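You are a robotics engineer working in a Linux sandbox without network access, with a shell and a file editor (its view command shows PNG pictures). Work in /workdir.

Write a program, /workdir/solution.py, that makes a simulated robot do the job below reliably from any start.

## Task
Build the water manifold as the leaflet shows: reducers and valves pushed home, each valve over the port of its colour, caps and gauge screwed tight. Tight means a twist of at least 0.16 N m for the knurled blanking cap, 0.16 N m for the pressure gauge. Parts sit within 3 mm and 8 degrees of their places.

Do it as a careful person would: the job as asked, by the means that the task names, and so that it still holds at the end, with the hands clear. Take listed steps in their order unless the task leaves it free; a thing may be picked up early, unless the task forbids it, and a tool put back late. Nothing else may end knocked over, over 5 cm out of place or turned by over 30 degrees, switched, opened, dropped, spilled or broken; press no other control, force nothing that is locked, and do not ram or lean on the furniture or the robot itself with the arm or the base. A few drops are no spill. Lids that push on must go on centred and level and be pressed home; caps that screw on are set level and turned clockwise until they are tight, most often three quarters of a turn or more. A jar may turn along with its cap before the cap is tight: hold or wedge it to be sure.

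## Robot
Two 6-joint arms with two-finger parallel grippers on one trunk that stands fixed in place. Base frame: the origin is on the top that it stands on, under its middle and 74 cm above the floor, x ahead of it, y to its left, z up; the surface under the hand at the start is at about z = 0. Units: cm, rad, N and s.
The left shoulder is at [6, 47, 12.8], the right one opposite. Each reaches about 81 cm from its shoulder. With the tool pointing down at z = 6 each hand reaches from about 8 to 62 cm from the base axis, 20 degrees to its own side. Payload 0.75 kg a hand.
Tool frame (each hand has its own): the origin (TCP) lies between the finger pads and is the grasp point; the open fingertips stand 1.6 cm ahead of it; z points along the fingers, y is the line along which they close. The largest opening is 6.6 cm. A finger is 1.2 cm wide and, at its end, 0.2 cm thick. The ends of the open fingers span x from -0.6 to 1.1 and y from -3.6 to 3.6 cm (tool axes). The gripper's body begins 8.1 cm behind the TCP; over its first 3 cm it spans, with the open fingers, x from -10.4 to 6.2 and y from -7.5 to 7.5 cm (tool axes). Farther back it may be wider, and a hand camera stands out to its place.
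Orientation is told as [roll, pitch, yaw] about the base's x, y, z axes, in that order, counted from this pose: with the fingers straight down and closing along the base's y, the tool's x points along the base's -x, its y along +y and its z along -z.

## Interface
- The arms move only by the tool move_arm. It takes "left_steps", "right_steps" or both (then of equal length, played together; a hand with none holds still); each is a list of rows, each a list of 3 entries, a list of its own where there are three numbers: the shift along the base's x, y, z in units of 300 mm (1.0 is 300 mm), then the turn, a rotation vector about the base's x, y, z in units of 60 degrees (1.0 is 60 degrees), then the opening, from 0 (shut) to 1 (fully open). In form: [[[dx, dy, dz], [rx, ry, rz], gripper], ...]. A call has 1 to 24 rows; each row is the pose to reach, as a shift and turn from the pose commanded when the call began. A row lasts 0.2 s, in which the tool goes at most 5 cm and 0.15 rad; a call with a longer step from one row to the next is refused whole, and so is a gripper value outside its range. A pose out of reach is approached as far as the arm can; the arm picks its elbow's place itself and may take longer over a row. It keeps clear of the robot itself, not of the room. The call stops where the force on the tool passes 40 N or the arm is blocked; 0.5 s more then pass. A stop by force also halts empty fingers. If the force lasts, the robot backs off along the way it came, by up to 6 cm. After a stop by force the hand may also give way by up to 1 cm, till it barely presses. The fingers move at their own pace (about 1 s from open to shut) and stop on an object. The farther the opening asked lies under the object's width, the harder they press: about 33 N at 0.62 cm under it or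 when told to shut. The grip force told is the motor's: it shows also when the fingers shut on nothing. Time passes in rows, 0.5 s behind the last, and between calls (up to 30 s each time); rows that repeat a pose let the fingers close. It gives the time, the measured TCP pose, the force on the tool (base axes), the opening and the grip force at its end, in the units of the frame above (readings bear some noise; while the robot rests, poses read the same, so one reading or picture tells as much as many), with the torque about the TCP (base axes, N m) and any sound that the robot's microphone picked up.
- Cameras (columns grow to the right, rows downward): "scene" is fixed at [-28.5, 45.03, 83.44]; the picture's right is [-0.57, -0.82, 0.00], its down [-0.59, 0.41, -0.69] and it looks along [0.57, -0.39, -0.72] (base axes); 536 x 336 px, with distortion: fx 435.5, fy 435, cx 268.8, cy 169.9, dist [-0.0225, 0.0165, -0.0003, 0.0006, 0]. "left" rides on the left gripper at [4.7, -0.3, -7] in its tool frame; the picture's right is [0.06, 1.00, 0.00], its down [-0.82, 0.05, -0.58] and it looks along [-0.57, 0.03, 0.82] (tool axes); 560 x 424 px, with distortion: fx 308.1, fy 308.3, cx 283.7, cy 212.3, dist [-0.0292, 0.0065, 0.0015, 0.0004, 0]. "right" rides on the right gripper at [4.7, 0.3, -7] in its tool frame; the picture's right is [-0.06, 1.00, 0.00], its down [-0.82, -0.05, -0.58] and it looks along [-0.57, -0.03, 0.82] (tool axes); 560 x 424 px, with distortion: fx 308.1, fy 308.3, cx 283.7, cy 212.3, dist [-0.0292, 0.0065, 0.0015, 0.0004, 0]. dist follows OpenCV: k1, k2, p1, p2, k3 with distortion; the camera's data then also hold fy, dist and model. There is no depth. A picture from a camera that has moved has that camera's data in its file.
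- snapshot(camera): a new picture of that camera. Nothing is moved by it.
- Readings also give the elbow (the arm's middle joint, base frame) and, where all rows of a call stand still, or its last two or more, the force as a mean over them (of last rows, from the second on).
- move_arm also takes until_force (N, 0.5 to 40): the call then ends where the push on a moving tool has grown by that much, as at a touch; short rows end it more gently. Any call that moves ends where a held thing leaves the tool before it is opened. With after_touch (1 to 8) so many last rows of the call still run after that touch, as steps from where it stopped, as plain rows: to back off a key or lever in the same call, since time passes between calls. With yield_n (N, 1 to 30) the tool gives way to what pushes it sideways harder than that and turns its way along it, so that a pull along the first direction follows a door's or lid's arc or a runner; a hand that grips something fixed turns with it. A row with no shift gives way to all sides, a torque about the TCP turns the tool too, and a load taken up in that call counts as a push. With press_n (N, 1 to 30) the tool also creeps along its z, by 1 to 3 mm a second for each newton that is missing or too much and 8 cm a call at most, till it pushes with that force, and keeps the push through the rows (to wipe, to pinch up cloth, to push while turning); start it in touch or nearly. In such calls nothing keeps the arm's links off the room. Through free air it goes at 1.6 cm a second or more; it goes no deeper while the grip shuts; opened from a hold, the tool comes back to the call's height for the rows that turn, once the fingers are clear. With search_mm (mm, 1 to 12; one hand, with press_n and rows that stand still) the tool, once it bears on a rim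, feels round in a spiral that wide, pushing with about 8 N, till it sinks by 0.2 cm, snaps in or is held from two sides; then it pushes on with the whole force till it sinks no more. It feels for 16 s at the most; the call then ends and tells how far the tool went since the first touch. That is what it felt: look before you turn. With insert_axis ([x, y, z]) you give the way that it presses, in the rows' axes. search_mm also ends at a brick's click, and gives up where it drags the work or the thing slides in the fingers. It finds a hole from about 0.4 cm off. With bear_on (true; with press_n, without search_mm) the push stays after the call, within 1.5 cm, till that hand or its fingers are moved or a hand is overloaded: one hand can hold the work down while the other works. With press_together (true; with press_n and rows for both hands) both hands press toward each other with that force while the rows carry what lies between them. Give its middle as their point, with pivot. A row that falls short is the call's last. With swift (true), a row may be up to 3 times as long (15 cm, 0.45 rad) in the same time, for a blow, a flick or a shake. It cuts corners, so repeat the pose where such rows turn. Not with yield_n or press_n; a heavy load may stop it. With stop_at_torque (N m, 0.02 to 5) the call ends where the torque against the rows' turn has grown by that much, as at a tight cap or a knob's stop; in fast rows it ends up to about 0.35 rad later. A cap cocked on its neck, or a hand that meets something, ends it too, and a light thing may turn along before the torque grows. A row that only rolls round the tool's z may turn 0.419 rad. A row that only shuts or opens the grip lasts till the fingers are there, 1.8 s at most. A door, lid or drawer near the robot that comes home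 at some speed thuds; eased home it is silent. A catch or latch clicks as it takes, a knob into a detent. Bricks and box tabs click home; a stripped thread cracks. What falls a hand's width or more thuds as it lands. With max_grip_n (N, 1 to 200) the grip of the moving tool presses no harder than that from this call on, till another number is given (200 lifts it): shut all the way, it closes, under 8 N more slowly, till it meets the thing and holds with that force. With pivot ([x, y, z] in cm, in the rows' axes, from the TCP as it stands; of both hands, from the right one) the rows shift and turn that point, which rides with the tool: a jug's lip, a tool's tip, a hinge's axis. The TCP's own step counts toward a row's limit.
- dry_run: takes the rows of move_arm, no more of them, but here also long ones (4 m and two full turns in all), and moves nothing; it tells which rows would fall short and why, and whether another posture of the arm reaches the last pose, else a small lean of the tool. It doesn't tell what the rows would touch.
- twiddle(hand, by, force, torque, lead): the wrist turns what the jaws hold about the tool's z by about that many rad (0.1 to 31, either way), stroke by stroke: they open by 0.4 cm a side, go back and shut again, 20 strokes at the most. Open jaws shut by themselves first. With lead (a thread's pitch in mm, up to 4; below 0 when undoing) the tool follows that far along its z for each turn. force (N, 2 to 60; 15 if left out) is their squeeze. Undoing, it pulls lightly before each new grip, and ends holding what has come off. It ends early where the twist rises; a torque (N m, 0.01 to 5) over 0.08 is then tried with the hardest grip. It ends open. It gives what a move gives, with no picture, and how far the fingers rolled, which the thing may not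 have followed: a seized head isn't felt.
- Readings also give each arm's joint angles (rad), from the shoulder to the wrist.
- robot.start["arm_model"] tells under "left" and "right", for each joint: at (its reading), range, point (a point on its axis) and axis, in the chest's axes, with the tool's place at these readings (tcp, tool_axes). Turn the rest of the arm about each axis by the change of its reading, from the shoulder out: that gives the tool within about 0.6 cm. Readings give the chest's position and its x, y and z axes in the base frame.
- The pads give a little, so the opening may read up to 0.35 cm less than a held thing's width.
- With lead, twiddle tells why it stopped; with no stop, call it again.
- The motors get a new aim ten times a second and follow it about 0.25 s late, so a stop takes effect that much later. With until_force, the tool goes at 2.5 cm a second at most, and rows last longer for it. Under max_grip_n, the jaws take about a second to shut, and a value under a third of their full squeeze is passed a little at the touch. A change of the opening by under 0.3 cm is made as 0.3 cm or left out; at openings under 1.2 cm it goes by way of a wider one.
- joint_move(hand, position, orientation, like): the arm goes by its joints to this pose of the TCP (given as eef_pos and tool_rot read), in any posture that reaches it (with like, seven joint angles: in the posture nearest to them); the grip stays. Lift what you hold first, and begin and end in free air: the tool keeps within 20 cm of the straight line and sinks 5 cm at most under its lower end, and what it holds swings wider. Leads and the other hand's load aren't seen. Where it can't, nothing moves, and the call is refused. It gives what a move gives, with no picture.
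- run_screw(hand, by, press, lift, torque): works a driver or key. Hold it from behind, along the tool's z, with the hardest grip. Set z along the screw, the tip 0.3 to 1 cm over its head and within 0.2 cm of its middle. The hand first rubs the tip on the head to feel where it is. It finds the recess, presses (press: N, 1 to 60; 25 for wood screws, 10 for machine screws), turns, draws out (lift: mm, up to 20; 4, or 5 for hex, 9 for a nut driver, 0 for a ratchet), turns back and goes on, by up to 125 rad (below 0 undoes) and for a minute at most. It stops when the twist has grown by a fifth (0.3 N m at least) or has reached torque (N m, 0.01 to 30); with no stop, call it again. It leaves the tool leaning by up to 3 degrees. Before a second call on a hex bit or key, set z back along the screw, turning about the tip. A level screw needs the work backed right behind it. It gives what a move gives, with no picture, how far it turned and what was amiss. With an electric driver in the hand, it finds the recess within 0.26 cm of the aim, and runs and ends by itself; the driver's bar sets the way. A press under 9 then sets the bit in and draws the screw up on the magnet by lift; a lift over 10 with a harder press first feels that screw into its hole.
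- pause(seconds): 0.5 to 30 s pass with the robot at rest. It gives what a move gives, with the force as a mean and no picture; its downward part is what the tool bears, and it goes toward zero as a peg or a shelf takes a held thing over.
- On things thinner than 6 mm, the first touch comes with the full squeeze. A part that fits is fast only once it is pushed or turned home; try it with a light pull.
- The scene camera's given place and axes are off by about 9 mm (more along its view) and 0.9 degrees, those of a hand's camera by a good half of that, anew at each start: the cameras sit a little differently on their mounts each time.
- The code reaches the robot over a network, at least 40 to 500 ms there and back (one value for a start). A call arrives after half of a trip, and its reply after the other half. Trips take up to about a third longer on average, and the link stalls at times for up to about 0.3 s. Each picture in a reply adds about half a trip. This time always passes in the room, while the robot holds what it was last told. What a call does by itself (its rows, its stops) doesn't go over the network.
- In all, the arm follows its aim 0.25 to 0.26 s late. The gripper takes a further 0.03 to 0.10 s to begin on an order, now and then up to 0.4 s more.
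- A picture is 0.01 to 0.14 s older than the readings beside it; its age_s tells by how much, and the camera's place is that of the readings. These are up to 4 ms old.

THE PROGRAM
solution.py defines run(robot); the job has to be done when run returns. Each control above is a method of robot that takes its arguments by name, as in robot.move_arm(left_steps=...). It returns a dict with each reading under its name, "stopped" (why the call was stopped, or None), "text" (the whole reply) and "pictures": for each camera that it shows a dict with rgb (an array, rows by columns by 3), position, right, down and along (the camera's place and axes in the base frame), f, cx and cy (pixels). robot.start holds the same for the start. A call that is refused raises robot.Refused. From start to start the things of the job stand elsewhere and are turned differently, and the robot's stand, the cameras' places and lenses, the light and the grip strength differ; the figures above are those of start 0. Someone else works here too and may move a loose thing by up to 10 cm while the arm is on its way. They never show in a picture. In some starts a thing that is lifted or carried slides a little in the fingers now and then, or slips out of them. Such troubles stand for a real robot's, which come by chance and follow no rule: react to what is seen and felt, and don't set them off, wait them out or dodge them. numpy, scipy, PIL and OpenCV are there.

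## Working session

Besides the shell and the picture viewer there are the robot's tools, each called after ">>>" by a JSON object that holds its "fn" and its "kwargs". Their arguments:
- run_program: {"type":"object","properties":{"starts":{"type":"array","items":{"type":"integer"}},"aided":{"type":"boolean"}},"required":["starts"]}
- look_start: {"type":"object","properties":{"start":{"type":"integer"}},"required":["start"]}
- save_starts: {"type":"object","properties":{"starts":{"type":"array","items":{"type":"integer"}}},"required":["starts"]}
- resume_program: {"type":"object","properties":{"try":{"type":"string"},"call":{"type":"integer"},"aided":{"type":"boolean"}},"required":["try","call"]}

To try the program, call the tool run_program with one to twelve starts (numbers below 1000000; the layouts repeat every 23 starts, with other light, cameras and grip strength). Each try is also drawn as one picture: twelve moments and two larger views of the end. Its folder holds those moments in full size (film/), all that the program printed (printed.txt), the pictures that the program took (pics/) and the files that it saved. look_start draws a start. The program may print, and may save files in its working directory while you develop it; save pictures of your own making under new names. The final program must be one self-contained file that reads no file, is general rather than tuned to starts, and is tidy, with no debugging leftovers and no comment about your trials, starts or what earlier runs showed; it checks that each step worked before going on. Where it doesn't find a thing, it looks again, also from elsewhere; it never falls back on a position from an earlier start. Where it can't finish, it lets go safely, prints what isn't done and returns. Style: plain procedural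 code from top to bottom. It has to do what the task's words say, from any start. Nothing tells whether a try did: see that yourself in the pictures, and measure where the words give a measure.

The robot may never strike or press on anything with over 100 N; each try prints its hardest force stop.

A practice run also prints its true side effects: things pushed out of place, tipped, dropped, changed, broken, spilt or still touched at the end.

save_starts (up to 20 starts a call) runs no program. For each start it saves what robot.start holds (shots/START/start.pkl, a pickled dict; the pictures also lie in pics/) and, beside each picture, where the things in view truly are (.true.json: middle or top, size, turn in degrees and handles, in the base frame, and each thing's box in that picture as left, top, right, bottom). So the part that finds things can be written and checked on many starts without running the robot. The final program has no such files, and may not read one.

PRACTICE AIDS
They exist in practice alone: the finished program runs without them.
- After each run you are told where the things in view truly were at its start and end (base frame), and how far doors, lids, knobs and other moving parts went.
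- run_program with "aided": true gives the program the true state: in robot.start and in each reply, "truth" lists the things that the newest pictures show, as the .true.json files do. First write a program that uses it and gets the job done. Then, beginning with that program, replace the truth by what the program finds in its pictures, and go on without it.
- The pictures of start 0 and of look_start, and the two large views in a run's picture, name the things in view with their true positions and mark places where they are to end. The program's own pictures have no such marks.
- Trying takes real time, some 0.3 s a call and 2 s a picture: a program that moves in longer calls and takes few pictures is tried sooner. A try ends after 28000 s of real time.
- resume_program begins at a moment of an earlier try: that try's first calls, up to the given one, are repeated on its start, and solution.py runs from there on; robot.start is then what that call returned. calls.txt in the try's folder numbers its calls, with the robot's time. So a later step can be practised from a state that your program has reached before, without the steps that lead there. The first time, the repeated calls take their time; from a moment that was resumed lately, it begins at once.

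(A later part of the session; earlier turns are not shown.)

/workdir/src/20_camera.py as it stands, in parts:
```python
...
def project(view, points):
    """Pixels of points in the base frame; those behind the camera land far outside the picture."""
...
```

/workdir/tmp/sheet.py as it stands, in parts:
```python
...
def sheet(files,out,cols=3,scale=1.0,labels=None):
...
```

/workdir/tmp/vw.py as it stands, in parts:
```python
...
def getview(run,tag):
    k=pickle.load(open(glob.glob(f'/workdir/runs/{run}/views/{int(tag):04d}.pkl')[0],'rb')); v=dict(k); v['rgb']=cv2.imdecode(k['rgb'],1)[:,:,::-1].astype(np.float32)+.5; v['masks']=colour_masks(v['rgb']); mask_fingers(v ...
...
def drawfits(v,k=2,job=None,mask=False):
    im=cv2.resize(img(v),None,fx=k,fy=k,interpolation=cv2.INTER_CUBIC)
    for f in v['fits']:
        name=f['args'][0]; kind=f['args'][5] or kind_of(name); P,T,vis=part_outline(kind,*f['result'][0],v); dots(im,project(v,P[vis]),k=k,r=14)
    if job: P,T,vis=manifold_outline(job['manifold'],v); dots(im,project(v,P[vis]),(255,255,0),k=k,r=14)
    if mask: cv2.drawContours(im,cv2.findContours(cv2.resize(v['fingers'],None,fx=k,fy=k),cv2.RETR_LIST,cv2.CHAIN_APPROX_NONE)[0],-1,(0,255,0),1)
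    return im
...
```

```bash
cd /workdir; cat $(ls -d runs/* | tail -1)/out.txt | cut -c1-215
```

```text
  79  210.8 > screw_on right stud
  79  210.8   > enter right stud
  81  213.4     locate gauge  sure 0.71 at [ 21.87 -22.69  15.09] moved [-0.  0.  0.] [-0.1 -0.1 -0. ] tilt 0.7 yaw -44.7 | err [-0.33  0.31  0.09] tilt 1 yaw 19.0
  81  213.4     mouth stud [ 22.67 -19.78   6.25] [-0.04  0.    0.05]
  84  225.8     settle right [ 22.55 -19.87   9.64] 0.100 8 -> 0.048 [1] tcp [ 22.52 -19.9    9.62] z [0. 0.] q5 -2.75 F [1 1 4] tw 0.00 w 4.86 
  85  227.1     nudge [ 22.55 -19.87   8.54] tcp [ 22.5  -19.74   8.6 ] z [ 0. -0.] q5 -2.74 F [2 3 8] tw -0.04 w 4.86 
  85  227.1   < enter [ 22.67 -19.78   6.25]
  86  228.8   press right 5 5 -> ok [1] tcp [ 22.47 -19.8    8.55] z [ 0. -0.] q5 -2.74 F [ 1  4 12] tw -0.08 w 4.86 
  87  237.1   roll right 5.491 0.230 stop_at_torque=0.100 -> ok [1] tcp [ 22.62 -19.82   8.4 ] z [-0.02 -0.01] q5 2.72 F [3 3 3] tw 0.09 w 4.86 
  87  237.1   > grip_again right gauge [ 22.67 -19.78   6.25]
  90  242.9     roll right -5.473 0.400 -> ok [1] tcp [ 22.46 -19.7    8.44] z [-0.03 -0.  ] q5 -2.74 F [1 1 0] tw 0.01 w 6.57 
  91  244.0     settle right [ 22.67 -19.78   8.1 ] -> 0.049 [1] tcp [ 22.63 -19.77   8.14] z [0. 0.] q5 -2.76 F [ 6 11  0] tw -0.04 w 6.57 
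  92  245.8     grip right 5.000 -> True [1] tcp [ 22.61 -19.75   8.12] z [0. 0.] q5 -2.76 F [3 4 1] tw -0.06 w 4.86 
  93  253.3   roll right 5.500 0.230 stop_at_torque=0.100 -> ok [1] tcp [ 22.6  -19.74   8.09] z [0.01 0.  ] q5 2.73 F [ 5  9 -1] tw -0.04 w 4.86 
  93  253.3   > grip_again right gauge [ 22.67 -19.78   6.25]
  96  259.2     roll right -5.494 0.400 -> ok [1] tcp [ 22.85 -19.82   8.14] z [ 0.01 -0.  ] q5 -2.74 F [ 2  3 -3] tw -0.05 w 6.57 
  97  260.4     settle right [ 22.67 -19.78   8.1 ] -> 0.101 [1] tcp [ 22.6  -19.78   7.98] z [-0. -0.] q5 -2.76 F [-4 -6  0] tw 0.02 w 6.57 
  98  262.2     grip right 5.000 -> True [1] tcp [ 22.54 -19.75   7.97] z [-0.01 -0.  ] q5 -2.76 F [-2 -2  2] tw 0.03 w 4.86 
  99  269.3   roll right 5.500 0.230 stop_at_torque=0.100 -> ok [1] tcp [ 22.58 -19.8    7.82] z [-0.01 -0.01] q5 2.73 F [2 3 4] tw 0.13 w 4.86 
  99  269.3   > grip_again right gauge [ 22.67 -19.78   6.25]
 102  275.2     roll right -5.479 0.400 -> ok [1] tcp [ 22.81 -19.55   8.  ] z [-0.01  0.  ] q5 -2.74 F [ 0  0 -3] tw 0.00 w 6.57 
 105  278.6     settle right [ 22.67 -19.78   8.1 ] -> 0.054 [3] tcp [ 22.64 -19.76   8.12] z [-0. -0.] q5 -2.76 F [-1 -2 -5] tw -0.05 w 6.57 
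 106  280.5     grip right 5.000 -> True [1] tcp [ 22.74 -19.65   8.19] z [0. 0.] q5 -2.76 F [ 1  3 -2] tw -0.05 w 4.86 
 107  289.6   roll right 5.500 0.230 stop_at_torque=0.100 -> ok [1] tcp [ 22.66 -19.6    8.12] z [0. 0.] q5 2.73 F [ 3  6 -4] tw 0.03 w 4.86 
 107  289.6   > grip_again right gauge [ 22.67 -19.78   6.25]
 110  295.5     roll right -5.491 0.400 -> ok [1] tcp [ 22.73 -19.8    8.08] z [ 0. -0.] q5 -2.75 F [ 2  2 -2] tw -0.05 w 6.57 
 110  295.5     settle right [ 22.67 -19.78   8.1 ] -> 0.067 [0] tcp [ 22.73 -19.8    8.08] z [ 0. -0.] q5 -2.75 F [ 2  2 -2] tw -0.05 w 6.57 
 111  297.2     grip right 5.000 -> True [1] tcp [ 22.57 -19.75   8.08] z [ 0. -0.] q5 -2.75 F [-1  0  0] tw -0.04 w 4.86 
 112  297.2      reply: stopped in row 14 (right hand): the torque grew by the amount asked; the commanded pose is now the measured one None
 112  302.0   roll right 5.500 0.230 stop_at_torque=0.100 -> STOP:stopped in row 14 (right hand): the torque grew by the amount asked; the commanded pose is [1] tcp [ 22.6  -19.69   8.08] z [ 0.   -0.01] q5 0.17 F [
 112  302.0   > grip_again right gauge [ 22.67 -19.78   6.25]
 115  306.5     roll right -2.917 0.400 -> ok [1] tcp [ 22.68 -19.62   8.09] z [ 0.01 -0.01] q5 -2.74 F [4 8 0] tw 0.01 w 6.57 
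 120  312.3     settle right [ 22.67 -19.78   8.1 ] -> 0.068 [5] tcp [ 22.66 -19.72   8.13] z [ 0. -0.] q5 -2.75 F [ 3  4 -5] tw -0.06 w 6.57 
 121  314.3     grip right 5.000 -> True [1] tcp [ 22.66 -19.64   8.18] z [0.01 0.  ] q5 -2.75 F [ 2  4 -3] tw -0.03 w 4.80 
 122  315.2   roll right 0.050 0.050 -> ok [1] tcp [ 22.62 -19.7    8.13] z [ 0. -0.] q5 -2.73 F [5 9 0] tw 0.22 w 4.80 
 123  316.9   steady_twist right -> 0.222 [1] tcp [ 22.65 -19.66   8.19] z [0.01 0.  ] q5 -2.73 F [5 8 0] tw 0.22 w 4.80 
 124  317.8   roll right 0.050 0.050 -> ok [1] tcp [ 22.65 -19.66   8.19] z [0.01 0.  ] q5 -2.69 F [4 7 0] tw 0.23 w 4.80 
 125  319.5   steady_twist right -> 0.203 [1] tcp [ 22.65 -19.66   8.19] z [0.01 0.  ] q5 -2.69 F [4 7 0] tw 0.20 w 4.80 
 126  320.4   roll right 0.050 0.050 -> ok [1] tcp [ 22.65 -19.66   8.19] z [0.01 0.  ] q5 -2.64 F [ 0  0 -4] tw 0.29 w 4.80 
 127  322.1   steady_twist right -> 0.340 [1] tcp [ 22.65 -19.66   8.19] z [0.01 0.  ] q5 -2.64 F [ 1  0 -4] tw 0.34 w 4.80 
 127  322.1   > withdraw right 6.600 4
 130  326.4     settle right [ 22.66 -19.72  12.14] 1.500 3 -> 0.181 [1] tcp [ 22.8  -19.63  12.25] z [0.01 0.  ] q5 -2.63 F [ 1  2 -8] tw 0.01 w 6.60 
 131  326.4  tcp [ 22.8  -19.63  12.25] z [0.01 0.  ] q5 -2.63 F [ 1  2 -8] tw 0.01 w 6.60  M [0.24, -0.07, 0.01] truth [([23.0, -20.0, 6.6], -115.0, 0)]
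 131  326.4 > mount reducer green
 131  326.4   > fetch reducer green
 131  326.4     choose_grasp (reducer[35.2 -3.8  1.1],reducer[34.8 20.2  1.1],reducer[28.8 23.4  1.1],reducer[ 3.  13.4  1.1]) (right,left) False -> (left,reducer[28.8 23.4  1.1]) [0] 
 131  326.4     > pick left reducer[28.8 23.4  1.1] False
 136  340.7       locate reducer  sure 0.85 at [28.57 23.61  1.07] moved [ 0.46  0.05 -0.03] [-0. -0. -2.] tilt 90.0 yaw -159.5 | err [-0.43  0.21 -0.03] tilt 90 yaw 111.0
 137  343.0       settle left [29.21 21.92 11.22] 1.000 -> 0.320 [0] tcp [29.35 21.89 11.37] z [ 0.01 -0.01] q5 -0.35 F [0 1 3] tw -0.01 w 3.81 
 138  345.3       settle left [29.21 21.92  4.82] 0.300 -> 0.290 [1] tcp [28.95 22.03  4.65] z [-0.    0.01] q5 -0.38 F [ 1 -1  5] tw 0.08 w 3.81 
 139  345.3       locate reducer  sure 0.74 at [28.58 23.54  1.02] moved [-0.06  0.02 -0.05] [ 0.  -0.   0.1] tilt 89.9 yaw -159.4 | err [-0.42  0.14 -0.08] tilt 90 yaw 111.0
 141  348.9       settle left [29.21 21.86  2.17] -> 0.099 [2] tcp [29.2  21.92  2.04] z [ 0. -0.] q5 -0.39 F [ 4 -4  1] tw 0.05 w 3.81 
 142  350.7       grip left 2.200 -> True [1] tcp [29.17 21.95  2.04] z [-0. -0.] q5 -0.39 F [0 2 1] tw 0.07 w 2.04 
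 143  352.5       settle left [29.17 21.95  5.04] 1.000 3 -> 0.100 [1] tcp [29.17 21.87  5.14] z [0.   0.01] q5 -0.38 F [ 1 -1 -8] tw 0.00 w 2.04 
 144  354.6       settle left [29.17 21.87 10.14] 1.500 3 -> 0.131 [1] tcp [29.12 21.89  9.94] z [0.   0.01] q5 -0.39 F [ 1 -1 -7] tw 0.01 w 2.04 
 145  354.6       locate reducer  sure 0.74 at [28.61 23.51  9.08] moved [-0.1  -0.01 -0.28] [0.  1.  0.1] tilt 88.7 yaw -160.0 | err [-0.39  0.21 -0.02] tilt 90 yaw 18.0
 145  354.6     < pick True
 145  354.6     > hand_over left
 145  354.6       plan_hand_over left -> (([30.77  1.66 23.45],),1) [0] 
 148  362.5       locate reducer  sure 0.79 at [30.04  0.08 24.11] moved [ 0.03 -0.01 -0.09] [-0.   1.1 -0.3] tilt 44.3 yaw -24.9 | err [-0.16  0.08  0.11] tilt 46 yaw 73.0
 152  372.0       locate reducer  sure 0.69 at [29.87 -0.24 24.49] moved [-0.05  0.1   0.56] [ 1.4 -2.  -0. ] tilt 45.8 yaw -26.1 | err [-0.33 -0.24  0.39] tilt 46 yaw 73.0
 153  374.7       settle right [27.81 -3.94 28.6 ] 0.286 -> 0.129 [1] tcp [27.8  -3.93 28.39] z [0.32 0.64] q5 -1.61 F [ 1 -1  5] tw -0.03 w 3.60 
 154  374.7       locate reducer  sure 0.69 at [29.88 -0.07 24.33] moved [-0.07  0.   -0.23] [ 0.2  0.1 -0. ] tilt 45.9 yaw -26.0 | err [-0.42 -0.07  0.23] tilt 46 yaw 73.0
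 155  377.4       settle right [28.94 -1.6  26.07] 0.150 -> 0.129 [1] tcp [28.95 -1.73 26.11] z [0.33 0.64] q5 -1.58 F [ -5 -11  -3] tw -0.08 w 3.60 
 156  378.8       grip right 1.460 -> True [1] tcp [29.   -1.66 26.2 ] z [0.33 0.64] q5 -1.58 F [-1 -2  2] tw -0.03 w 1.35 
 156  378.8       > withdraw left 3.840 7
 159  384.4         settle left [32.84  6.09 28.73] 1.500 3 -> 0.156 [1] tcp [32.93  6.   28.89] z [-0.29 -0.63] q5 1.83 F [ 2 -2 -5] tw -0.03 w 3.84 
 160  388.2   < fetch right
 160  388.2   > plug_in right green
 160  388.2     > enter right green
 163  395.1       locate reducer  sure 0.78 at [21.97 -1.76 16.88] moved [-0.2  -0.    0.31] [-0.4 -0.9 -0. ] tilt 2.2 yaw 179.8 | err [-0.43  0.34  0.18] tilt 2 yaw -84.0
 163  395.1       mouth green [22.73  1.25  7.36] [-0.    0.03  0.04]
 172  407.7       settle right [22.72  1.27 14.37] 0.100 8 -> 0.576 [8] tcp [22.66  1.49 15.26] z [-0.01  0.02] q5 1.24 F [ 3 14  0] tw 0.01 w 1.35 
 173  409.0       nudge [22.72  1.27 13.27] tcp [22.59  1.21 13.43] z [-0.01 -0.  ] q5 1.23 F [0 2 5] tw -0.03 w 1.35 
 173  409.0     < enter [22.73  1.25  7.36]
 174  411.6     press right 15 9 -> ok [1] tcp [22.62  1.3  11.7 ] z [-0.01  0.01] q5 1.23 F [ 0  1 17] tw -0.04 w 1.35 
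 175  411.6        reply: None snap
 175  414.1     press right 25 9 -> ok [1] tcp [22.65  1.32 11.19] z [-0.01  0.02] q5 1.23 F [-3 -5 27] tw -0.09 w 1.35 snap
 175  414.1     > withdraw right 3.560 4
 176  414.1          reply: None pop
 178  418.8       settle right [23.16  1.86 16.68] 1.500 3 -> 0.198 [1] tcp [23.16  2.05 16.58] z [0.01 0.07] q5 1.23 F [-1  2 -6] tw 0.00 w 3.60 
 178  418.8     > inspect right reducer[22.7  1.2  8.7]
 181  421.2       locate reducer  sure 0.00 at [22.63  1.23  9.  ] moved [-0.1   0.02  0.3 ] [0.1 0.4 0.3] tilt 0.4 yaw -179.8 | err [-0.37  0.23  0.2 ] tilt 0 yaw -78.0
 183  423.4       locate reducer  sure 0.00 at [22.68  1.25  8.81] moved [-0.05  0.03  0.11] [-0.7  0.8  0.1] tilt 1.1 yaw 180.0 | err [-0.32  0.25  0.01] tilt 0 yaw -78.0
 183  423.4     < inspect False
 183  423.4 > mount green green
 183  423.4   > fetch green green
 183  423.4     choose_grasp (green[  7.8 -10.4   1.4]) (right,left) False -> (right,green[  7.8 -10.4   1.4]) [0] 
 183  423.4     > pick right green[  7.8 -10.4   1.4] False
 188  439.8       locate green  sure 0.74 at [  8.   -10.57   1.31] moved [ 0.03  0.01 -0.04] [-0.   0.1  0.9] tilt 90.1 yaw 165.9 | err [-0.29  0.28 -0.04] tilt 90 yaw 165.0
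 189  442.3       settle right [  7.24 -11.    11.11] 1.000 -> 0.421 [0] tcp [  7.   -10.82  11.61] z [-0.    0.02] q5 -2.92 F [1 0 3] tw 0.01 w 5.70 
 190  444.9       settle right [  7.24 -11.     4.71] 0.300 -> 0.253 [1] tcp [  7.2  -11.23   4.59] z [-0. -0.] q5 -2.93 F [-1  2  5] tw -0.11 w 5.70 
 191  444.9       locate green  sure 0.66 at [  8.02 -10.55   1.33] moved [ 0.02 -0.01  0.03] [-3.9  0.1 -0.2] tilt 90.3 yaw 165.8 | err [-0.27  0.3  -0.05] tilt 90 yaw 165.0
 192  447.5       settle right [  7.25 -10.98   2.14] -> 0.114 [1] tcp [  7.3  -10.88   2.2 ] z [ 0. -0.] q5 -2.93 F [-1  2  5] tw -0.06 w 5.70 
 193  449.3       grip right 4.100 -> True [1] tcp [  7.35 -10.92   2.16] z [ 0.01 -0.  ] q5 -2.92 F [-1 -8  4] tw -0.04 w 3.99 
 194  451.1       settle right [  7.35 -10.92   5.16] 1.000 3 -> 0.134 [1] tcp [  7.32 -11.05   5.19] z [ 0. -0.] q5 -2.93 F [ 1  2 -9] tw 0.07 w 3.99 
 195  453.2       settle right [  7.32 -11.05  10.19] 1.500 3 -> 0.099 [1] tcp [  7.4  -11.    10.24] z [0.01 0.  ] q5 -2.93 F [ 0  6 -4] tw 0.00 w 3.99 
 196  453.2       locate green  sure 0.66 at [  8.29 -10.71   9.48] moved [-0.1   0.09  0.01] [-2.8 -1.   0.3] tilt 90.9 yaw 165.9 | err [-0.2   0.24  0.  ] tilt 90 yaw 165.0
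 196  453.2     < pick True
 196  453.2     > hand_over right
 196  453.2       plan_hand_over right -> (([29.74 -1.16 24.2 ],),1) [0] 
 200  467.6       locate green  sure 0.64 at [30.15 -0.22 24.41] moved [-0.  0. -0.] [-0.   0.1 -0.1] tilt 45.0 yaw -166.5 | err [-0.25  0.34 -0.02] tilt 44 yaw -84.0
 203  473.0       locate green  sure 0.59 at [30.45 -0.45 24.09] moved [-0.18  0.01 -0.43] [-1.3 -0.3  1.3] tilt 43.7 yaw -165.7 | err [-0.05 -0.   -0.33] tilt 44 yaw -84.0
 204  476.0       settle left [28.75  3.38 28.53] 0.286 -> 0.153 [1] tcp [28.89  3.3  28.48] z [ 0.3  -0.63] q5 1.23 F [-5  9 -4] tw 0.06 w 4.65 
 205  476.0       locate green  sure 0.61 at [30.52 -0.48 24.06] moved [-0.05  0.01 -0.06] [-0.1 -0.   3. ] tilt 43.6 yaw -163.5 | err [ 0.02 -0.06 -0.44] tilt 44 yaw -84.0
 206  479.2       settle left [29.85  1.23 26.04] 0.150 -> 0.120 [1] tcp [29.96  1.21 26.01] z [ 0.3  -0.62] q5 1.29 F [-6 10 -5] tw -0.04 w 4.65 
 207  480.5       grip left 2.550 -> True [1] tcp [29.97  1.21 26.07] z [ 0.31 -0.62] q5 1.31 F [-1  2  2] tw 0.03 w 2.55 
 207  480.5       > withdraw right 5.790 7
 210  485.7         settle right [31.93 -5.91 29.6 ] 1.500 3 -> 0.255 [1] tcp [32.16 -5.81 29.6 ] z [-0.29  0.66] q5 1.82 F [ 2  1 -6] tw 0.04 w 5.79 
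 211  489.6   < fetch left
 211  489.6   > plug_in left green
 211  489.6     > enter left green
 213  492.1       locate green  sure 0.56 at [21.79  4.37 20.91] moved [ 0.15 -0.01 -0.02] [-0.3  3.3  2.3] tilt 2.8 yaw 177.5 | err [-0.04  0.09 -0.36] tilt 2 yaw -92.0
 213  492.1       locate reducer  sure 0.00 at [22.69  1.17  8.85] moved [-0.04 -0.05  0.15] [-0.6  0.1  0. ] tilt 0.6 yaw 179.9 | err [-0.31  0.17  0.05] tilt 0 yaw -78.0
 213  492.1       mouth green None None
 215  495.3       locate green  sure 0.56 at [21.57 -1.79 21.4 ] moved [ 0.03  0.01 -0.09] [ 0.6 -0.7 -0.3] tilt 2.4 yaw 179.6 | err [ 0.04  0.11 -0.22] tilt 4 yaw -90.0
 215  495.3       locate reducer  sure 0.00 at [22.79  1.16  8.71] moved [ 0.06 -0.06  0.01] [-0.4  0.9  0. ] tilt 1.0 yaw 179.9 | err [-0.21  0.16 -0.09] tilt 0 yaw -78.0
 215  495.3       mouth green None None
 217  498.8       locate green  sure 0.57 at [21.92  5.1  21.18] moved [ 0.    0.   -0.02] [ 0.1 -0.3 -0. ] tilt 1.5 yaw -179.5 | err [-0.01  0.1  -0.23] tilt 3 yaw -89.0
 217  498.8       locate reducer  sure 0.00 at [22.69  1.15  8.71] moved [-0.04 -0.07  0.01] [-0.8  1.   0.1] tilt 1.3 yaw 180.0 | err [-0.31  0.15 -0.09] tilt 0 yaw -78.0
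 217  498.8       mouth green None None
 217  498.8       !! enter RuntimeError("the place for the green valve isn't seen")
 217  498.8     !! plug_in RuntimeError("the place for the green valve isn't seen")
 217  498.8   !! mount RuntimeError("the place for the green valve isn't seen")
 217  498.8 Traceback (most recent call last):
  File "solution.py", line 1615, in run
    for name,station in [('reducer','green'),('green','green'),('cap','green')]: mount(job,name,station)
                                                                                 ~~~~~^^^^^^^^^^^^^^^^^^
  File "solution.py", line 1590, in g
    def g(job,*a,**k): checkpoint(job); return f(job,*a,**k)
                                               ~^^^^^^^^^^^^
  File "solution.py", line 1542, in g
    try: r=f(*a,**k)
           ~^^^^^^^^
  File "solution.py", line 1501, in mount
    plug_in(job, hand, station)
    ~~~~~~~^^^^^^^^^^^^^^^^^^^^
  File "solution.py", line 1590, in g
    def g(job,*a,**k): checkpoint(job); return f(job,*a,**k)
                                               ~^^^^^^^^^^^^
  File "solution.py", line 1542, in g
    try: r=f(*a,**k)
           ~^^^^^^^^
  File "solution.py", line 1419, in plug_in
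    enter(job, hand, station)
    ~~~~~^^^^^^^^^^^^^^^^^^^^
  File "solution.py", line 1542, in g
    try: r=f(*a,**k)
           ~^^^^^^^^
  File "solution.py", line 1386, in enter
    mouth = sight_mouth(job, hand, station)
  File "solution.py", line 1379, in sight_mouth
    raise RuntimeError(f"the place for the {label(name)} isn't seen")
RuntimeError: the place for the green valve isn't seen
```

```bash
cd /workdir/tmp; cp -r ../runs/023_start11/ck/0068.pkl ../runs/027_start11/ck/; python vw.py 2 027_start11:163,181,205,213
```

```text
(no output)
```

View /workdir/tmp/a.png

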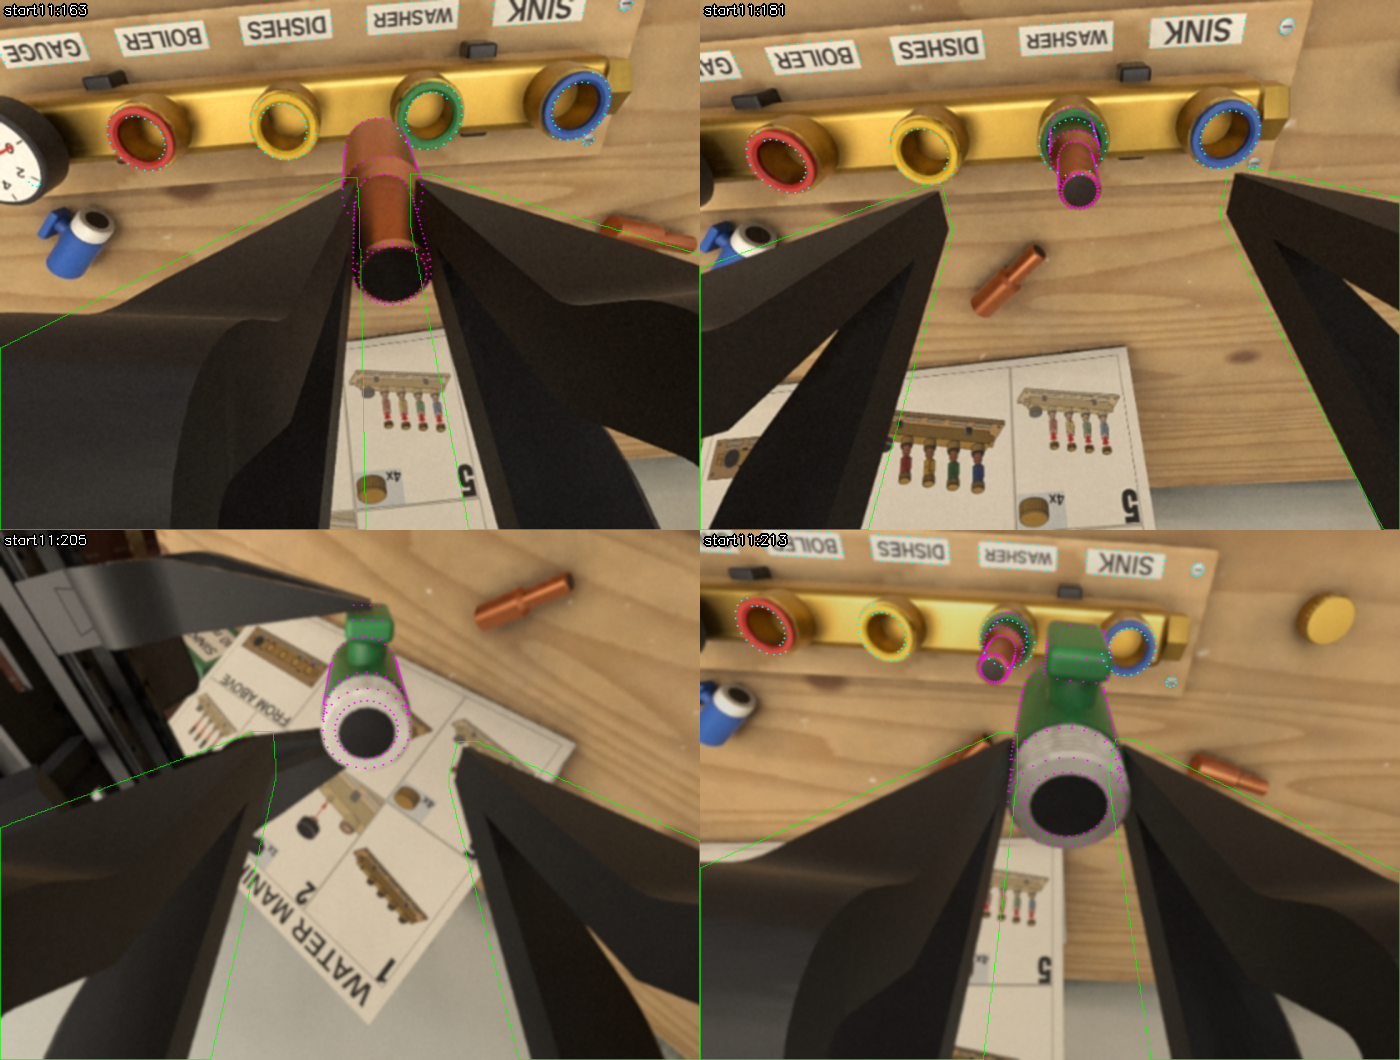

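```bash
cd /workdir/tmp; cat > zoom.py <<'E'
from vw import *
def zoom(run,t,i=0,half=100,k=3.5):
    v=getview(run,t); f=v['fits'][i]; im=drawfits(dict(v,fits=[f]),k); c=(project(v,f['result'][0][0])*k); return cv2.getRectSubPix(im,(int(2*half*k),int(2*half*k)),(float(c[0]),float(c[1])))
if __name__=='__main__':
    ims=[];L=[]
    for a in sys.argv[3:]:
        run,tags=a.split(':')
        for t in tags.split(','):
            t,i=(t.split('.')+['0'])[:2]; half=int(sys.argv[2]); ims.append(zoom(run,t,int(i),half,1400/int(sys.argv[1])/2/half)); L.append(run[9:]+':'+t)
    sheet(ims,'a.png',int(sys.argv[1]),1,L)
E
python zoom.py 3 110 027_start11:191,196,200,205,213,163
```

```text
(no output)
```

View /workdir/tmp/a.png

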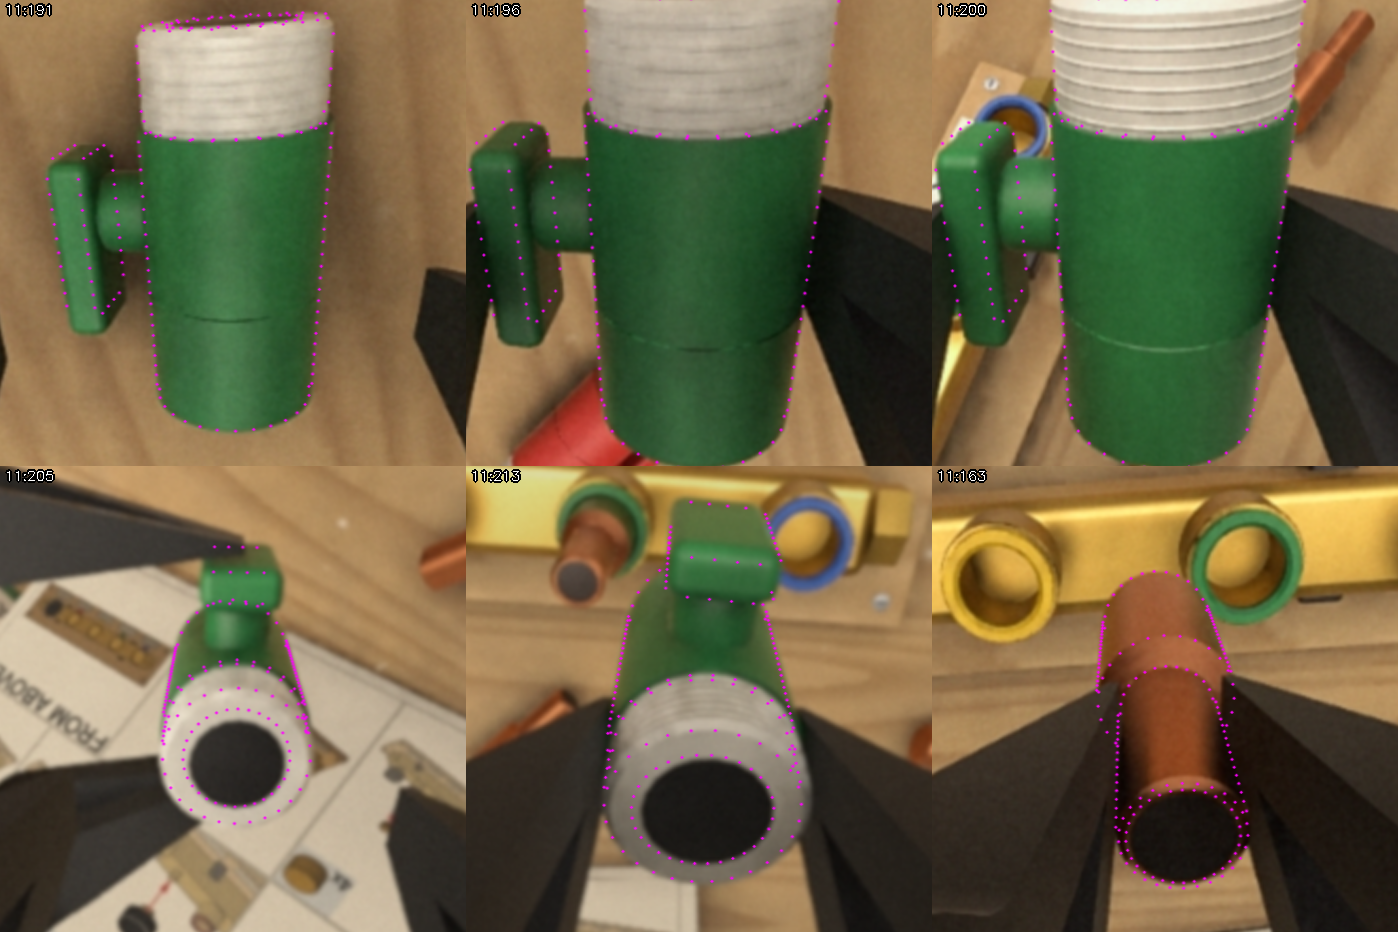

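```bash
cd /workdir && ls && wc -l src/* && cat mk.sh && cat src/10_arm*
```

```text
__pycache__
mk.sh
pics
runs
shots
solution.py
src
start0
tmp
  229 src/10_arm.py
  169 src/20_camera.py
  119 src/30_manifold.py
  120 src/40_parts.py
  157 src/50_find.py
   89 src/60_clear.py
  140 src/70_plan.py
   98 src/75_survey.py
  183 src/80_handle.py
  179 src/85_mount.py
   30 src/90_run.py
 1513 total
#!/bin/bash
# ./mk.sh [extra files]: build solution.py from src plus extras
cd /workdir; cat src/*.py "$@" > solution.py; python -m py_compile solution.py && wc -l solution.py
import functools
import itertools

import cv2
import numpy as np
from scipy.optimize import least_squares
from scipy.spatial.transform import Rotation

# ---------------------------------------------------------------- kinematics

SIDE = {"left": 1, "right": -1}
OTHER = {"left": "right", "right": "left"}
UP = np.array([0.0, 0.0, 1.0])
TOOL_DOWN = np.diag([-1.0, 1.0, -1.0])
FLANGE = np.array([[0.0, 0.0, 1.0], [0.0, 1.0, 0.0], [-1.0, 0.0, 0.0]])
UPPER_ARM, ELBOW_OFFSET, FOREARM, HAND = 30.0, 5.955, 30.0, 19.98
JOINT_LOW = np.array([-2.9, -1.6, 0.42, -2.0, 0.25, -2.95])
JOINT_HIGH = np.array([2.9, 1.15, 2.9, 2.0, 2.13, 2.95])
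FULL_OPENING = 6.6
FRICTION = np.array([0.3, 2.2, 1.4, 0.11, 0.27, 0.04])  # N m a joint
IDLE_TORQUE = np.array([0.0, 0.6, 0.15, 0.0, 0.0, 0.0])
SOFTNESS = np.radians([0.3, 0.32, 0.27, 1.5, 0.5, 3.0])  # rad per N m
SAG = np.radians([0.0, 0.0, 0.0, 0.0, 1.2, 0.0])


def turn(vector):
    return cv2.Rodrigues(np.asarray(vector, float))[0]


def turn_x(angle):
    return turn([angle, 0, 0])


def turn_y(angle):
    return turn([0, angle, 0])


def turn_z(angle):
    return turn([0, 0, angle])


def turn_vector(rot):
    return cv2.Rodrigues(np.ascontiguousarray(rot))[0].ravel()


def unit(vector):
    vector = np.asarray(vector, float)
    return vector / (np.linalg.norm(vector, axis=-1, keepdims=True) + 1e-12)


def frame(z, x):
    """Axes with this z, and with x as near to this x as can be."""
    z = unit(z)
    x = unit(x - z * np.dot(z, x))
    return np.c_[x, np.cross(z, x), z]


def chain(outer, inner):
    """The pose `inner`, which is told in the frame `outer`."""
    return outer[0] + outer[1] @ inner[0], outer[1] @ inner[1]


def reverse(pose):
    return -pose[1].T @ pose[0], pose[1].T


def backed(pose, distance):
    """A tool pose drawn back along its fingers."""
    return pose[0] - distance * pose[1][:, 2], pose[1]


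def shoulder(hand):
    return np.array([6.0, 47.0 * SIDE[hand], 12.8])


def links(hand, q):
    """Elbow, wrist, TCP, tool axes and joint axes at the six joint angles."""
    sign = -SIDE[hand]
    upper = turn_z(sign * q[0]) @ turn_y(q[1])
    elbow = shoulder(hand) + upper @ [ELBOW_OFFSET, 0, UPPER_ARM]
    fore = upper @ turn_y(q[2] - np.pi / 2)
    wrist = elbow + FOREARM * fore[:, 0]
    bent = fore @ turn_x(sign * q[3]) @ turn_y(q[4])
    rot = bent @ turn_x(sign * q[5]) @ FLANGE
    axes = np.array([sign * UP, upper[:, 1], upper[:, 1], sign * fore[:, 0], bent[:, 1], sign * bent[:, 0]])
    return elbow, wrist, wrist + HAND * rot[:, 2], rot, axes


def forward(hand, q):
    return links(hand, q)[2:4]


def inverse(hand, pos, rot):
    """Joint angles (elbow up, wrist bent down) for a pose; the arm stretches toward one that is too far."""
    sign = -SIDE[hand]
    wrist = pos - HAND * rot[:, 2] - shoulder(hand)
    upper, skew = np.hypot(ELBOW_OFFSET, UPPER_ARM), np.arctan2(ELBOW_OFFSET, UPPER_ARM)
    bend = np.arccos(np.clip((wrist @ wrist - upper**2 - FOREARM**2) / (2 * upper * FOREARM), -1, 1))
    waist = np.arctan2(wrist[1], wrist[0])
    lift = np.arctan2(np.hypot(wrist[0], wrist[1]), wrist[2]) - skew
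    lift -= np.arctan2(FOREARM * np.sin(bend), upper + FOREARM * np.cos(bend))
    m = (turn_z(waist) @ turn_y(lift + bend + skew - np.pi / 2)).T @ rot @ FLANGE.T
    return np.array([sign * waist, lift, bend + skew, sign * np.arctan2(m[1, 0], -m[2, 0]),
                     np.arccos(np.clip(m[0, 0], -1, 1)), sign * np.arctan2(m[0, 1], m[0, 2])])


def read_pose(reply, hand):
    rot = Rotation.from_euler("xyz", reply[hand + "_tool_rot"]).as_matrix() @ TOOL_DOWN
    return np.array(reply[hand + "_eef_pos"], float), rot


def joints(job, hand):
    """True joint angles: the readings plus the calibrated offsets."""
    return np.delete(job["reply"][hand + "_joint angles"], 2) + job[hand]["offset"]


def tool_pose(job, hand):
    return forward(hand, joints(job, hand))


def joints_for(hand, pos, rot):
    """Joint angles for a pose, or None where the arm can't take it with room to spare."""
    q = inverse(hand, np.asarray(pos, float), rot)
    return q if np.all(q > JOINT_LOW) and np.all(q < JOINT_HIGH) else None


def joint_lag(job, hand):
    """How far each joint stands off its motor's aim, reckoned from the force and torque readings."""
    elbow, wrist, _, _, axes = links(hand, joints(job, hand))
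    force, moment = job["reply"][hand + "_contact_force"], job["reply"][hand + "_moment"]
    levers = (wrist - [shoulder(hand), shoulder(hand), elbow]) / 100
    return SOFTNESS * (np.r_[np.cross(axes[:3], levers) @ force, axes[3:] @ moment] - IDLE_TORQUE)


# ---------------------------------------------------------------- moving


def send(job, hand, rows, **options):
    job["reply"] = job["robot"].move_arm(**{hand + "_steps": rows}, **options)
    job["heard"] += str(job["reply"].get("heard") or "")
    return job["reply"]


def row(job, hand, shift=(0, 0, 0), spin=(0, 0, 0)):
    return [[float(v) / 30 for v in shift], [float(v) / (np.pi / 3) for v in spin], job[hand]["opening"] / FULL_OPENING]


def motor_aim(job, hand):
    return joints(job, hand) - joint_lag(job, hand)


def rows_through(job, hand, aims):
    """Rows that take the motors' aim through these true joint angles."""
    offset = job[hand]["offset"] + SAG
    pos0, rot0 = forward(hand, motor_aim(job, hand) - offset)
    poses = [forward(hand, q - offset) for q in aims]
    return [row(job, hand, pos - pos0, turn_vector(rot @ rot0.T)) for pos, rot in poses]


def steps_between(hand, start, goal, stride=3.5):
    """Joint angles from start to goal, each a permitted row after the one before."""
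    poses = [forward(hand, q) for q in np.linspace(start, goal, 9)]
    longest = max(max(np.linalg.norm(b[0] - a[0]) / stride, np.linalg.norm(turn_vector(b[1] @ a[1].T)) / 0.11)
                  for a, b in zip(poses, poses[1:]))
    return list(np.linspace(start, goal, int(8 * longest) + 2)[1:])


def follow(job, hand, waypoints, stride=3.5):
    """Take the motors' aim through joint-space waypoints."""
    aims, last = [], joints(job, hand)
    for q in waypoints:
        aims += steps_between(hand, last, q, stride)
        last = q
    aims.append(last)
    while aims:
        aims = steps_between(hand, motor_aim(job, hand), aims[0], 4.5) + aims[1:]
        if send(job, hand, rows_through(job, hand, aims[:24]))["stopped"]:
            raise RuntimeError(f"the {hand} arm was stopped: {job['reply']['stopped']}")
        aims = aims[24:]


def nudge(job, hand, goal):
    """A short move in which each joint that has to turn is aimed past its friction."""
    band = FRICTION * SOFTNESS
    start, lag = joints(job, hand), np.clip(joint_lag(job, hand), -1.7 * band, 1.7 * band)
    way = np.sign(goal - start)
    slack = np.maximum(band + way * lag, 0) * np.clip(abs(goal - start) / np.radians(0.12), 0, 1)
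    follow(job, hand, [q - lag + way * slack for q in steps_between(hand, start, goal, 1.0)], 4.5)


def settle(job, hand, pos, rot, tolerance=0.12, tries=6):
    """Bring the tool straight to a pose nearby, to within the tolerance (cm) if it can; tells how far off it is."""
    for left in range(tries, -1, -1):
        at, axes = tool_pose(job, hand)
        off = max(np.linalg.norm((at - pos) * [1, 1, 0.6]), 8 * np.linalg.norm(turn_vector(axes @ rot.T)))
        if off < tolerance or left == 0:
            return off
        nudge(job, hand, inverse(hand, pos, rot))


def slide(job, hand, shift, tolerance=1.0):
    pos, rot = tool_pose(job, hand)
    return settle(job, hand, pos + shift, rot, tolerance, 3)


def relax(job, hand):
    """Stop pushing: aim the motors where the joints are."""
    follow(job, hand, [joints(job, hand)])


def set_opening(job, hand, opening):
    job[hand]["opening"] = float(np.clip(opening, 0, FULL_OPENING))
    return send(job, hand, [row(job, hand)])[hand + "_grip_width"]


def press(job, hand, force, rows, **options):
    return send(job, hand, [row(job, hand)] * rows, press_n=force, **options)


def roll(job, hand, angle, step, **options):
    """Turn the last joint alone, clockwise as seen from behind the tool where the angle is positive."""
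    count = int(np.ceil(abs(angle) / step))
    axis = forward(hand, motor_aim(job, hand) - job[hand]["offset"] - SAG)[1][:, 2]
    return send(job, hand, [row(job, hand, spin=axis * angle * (k + 1) / count) for k in range(count)], **options)


def twist(job, hand):
    """The torque with which the work resists a clockwise roll."""
    return -float(np.dot(job["reply"][hand + "_moment"], tool_pose(job, hand)[1][:, 2]))
```

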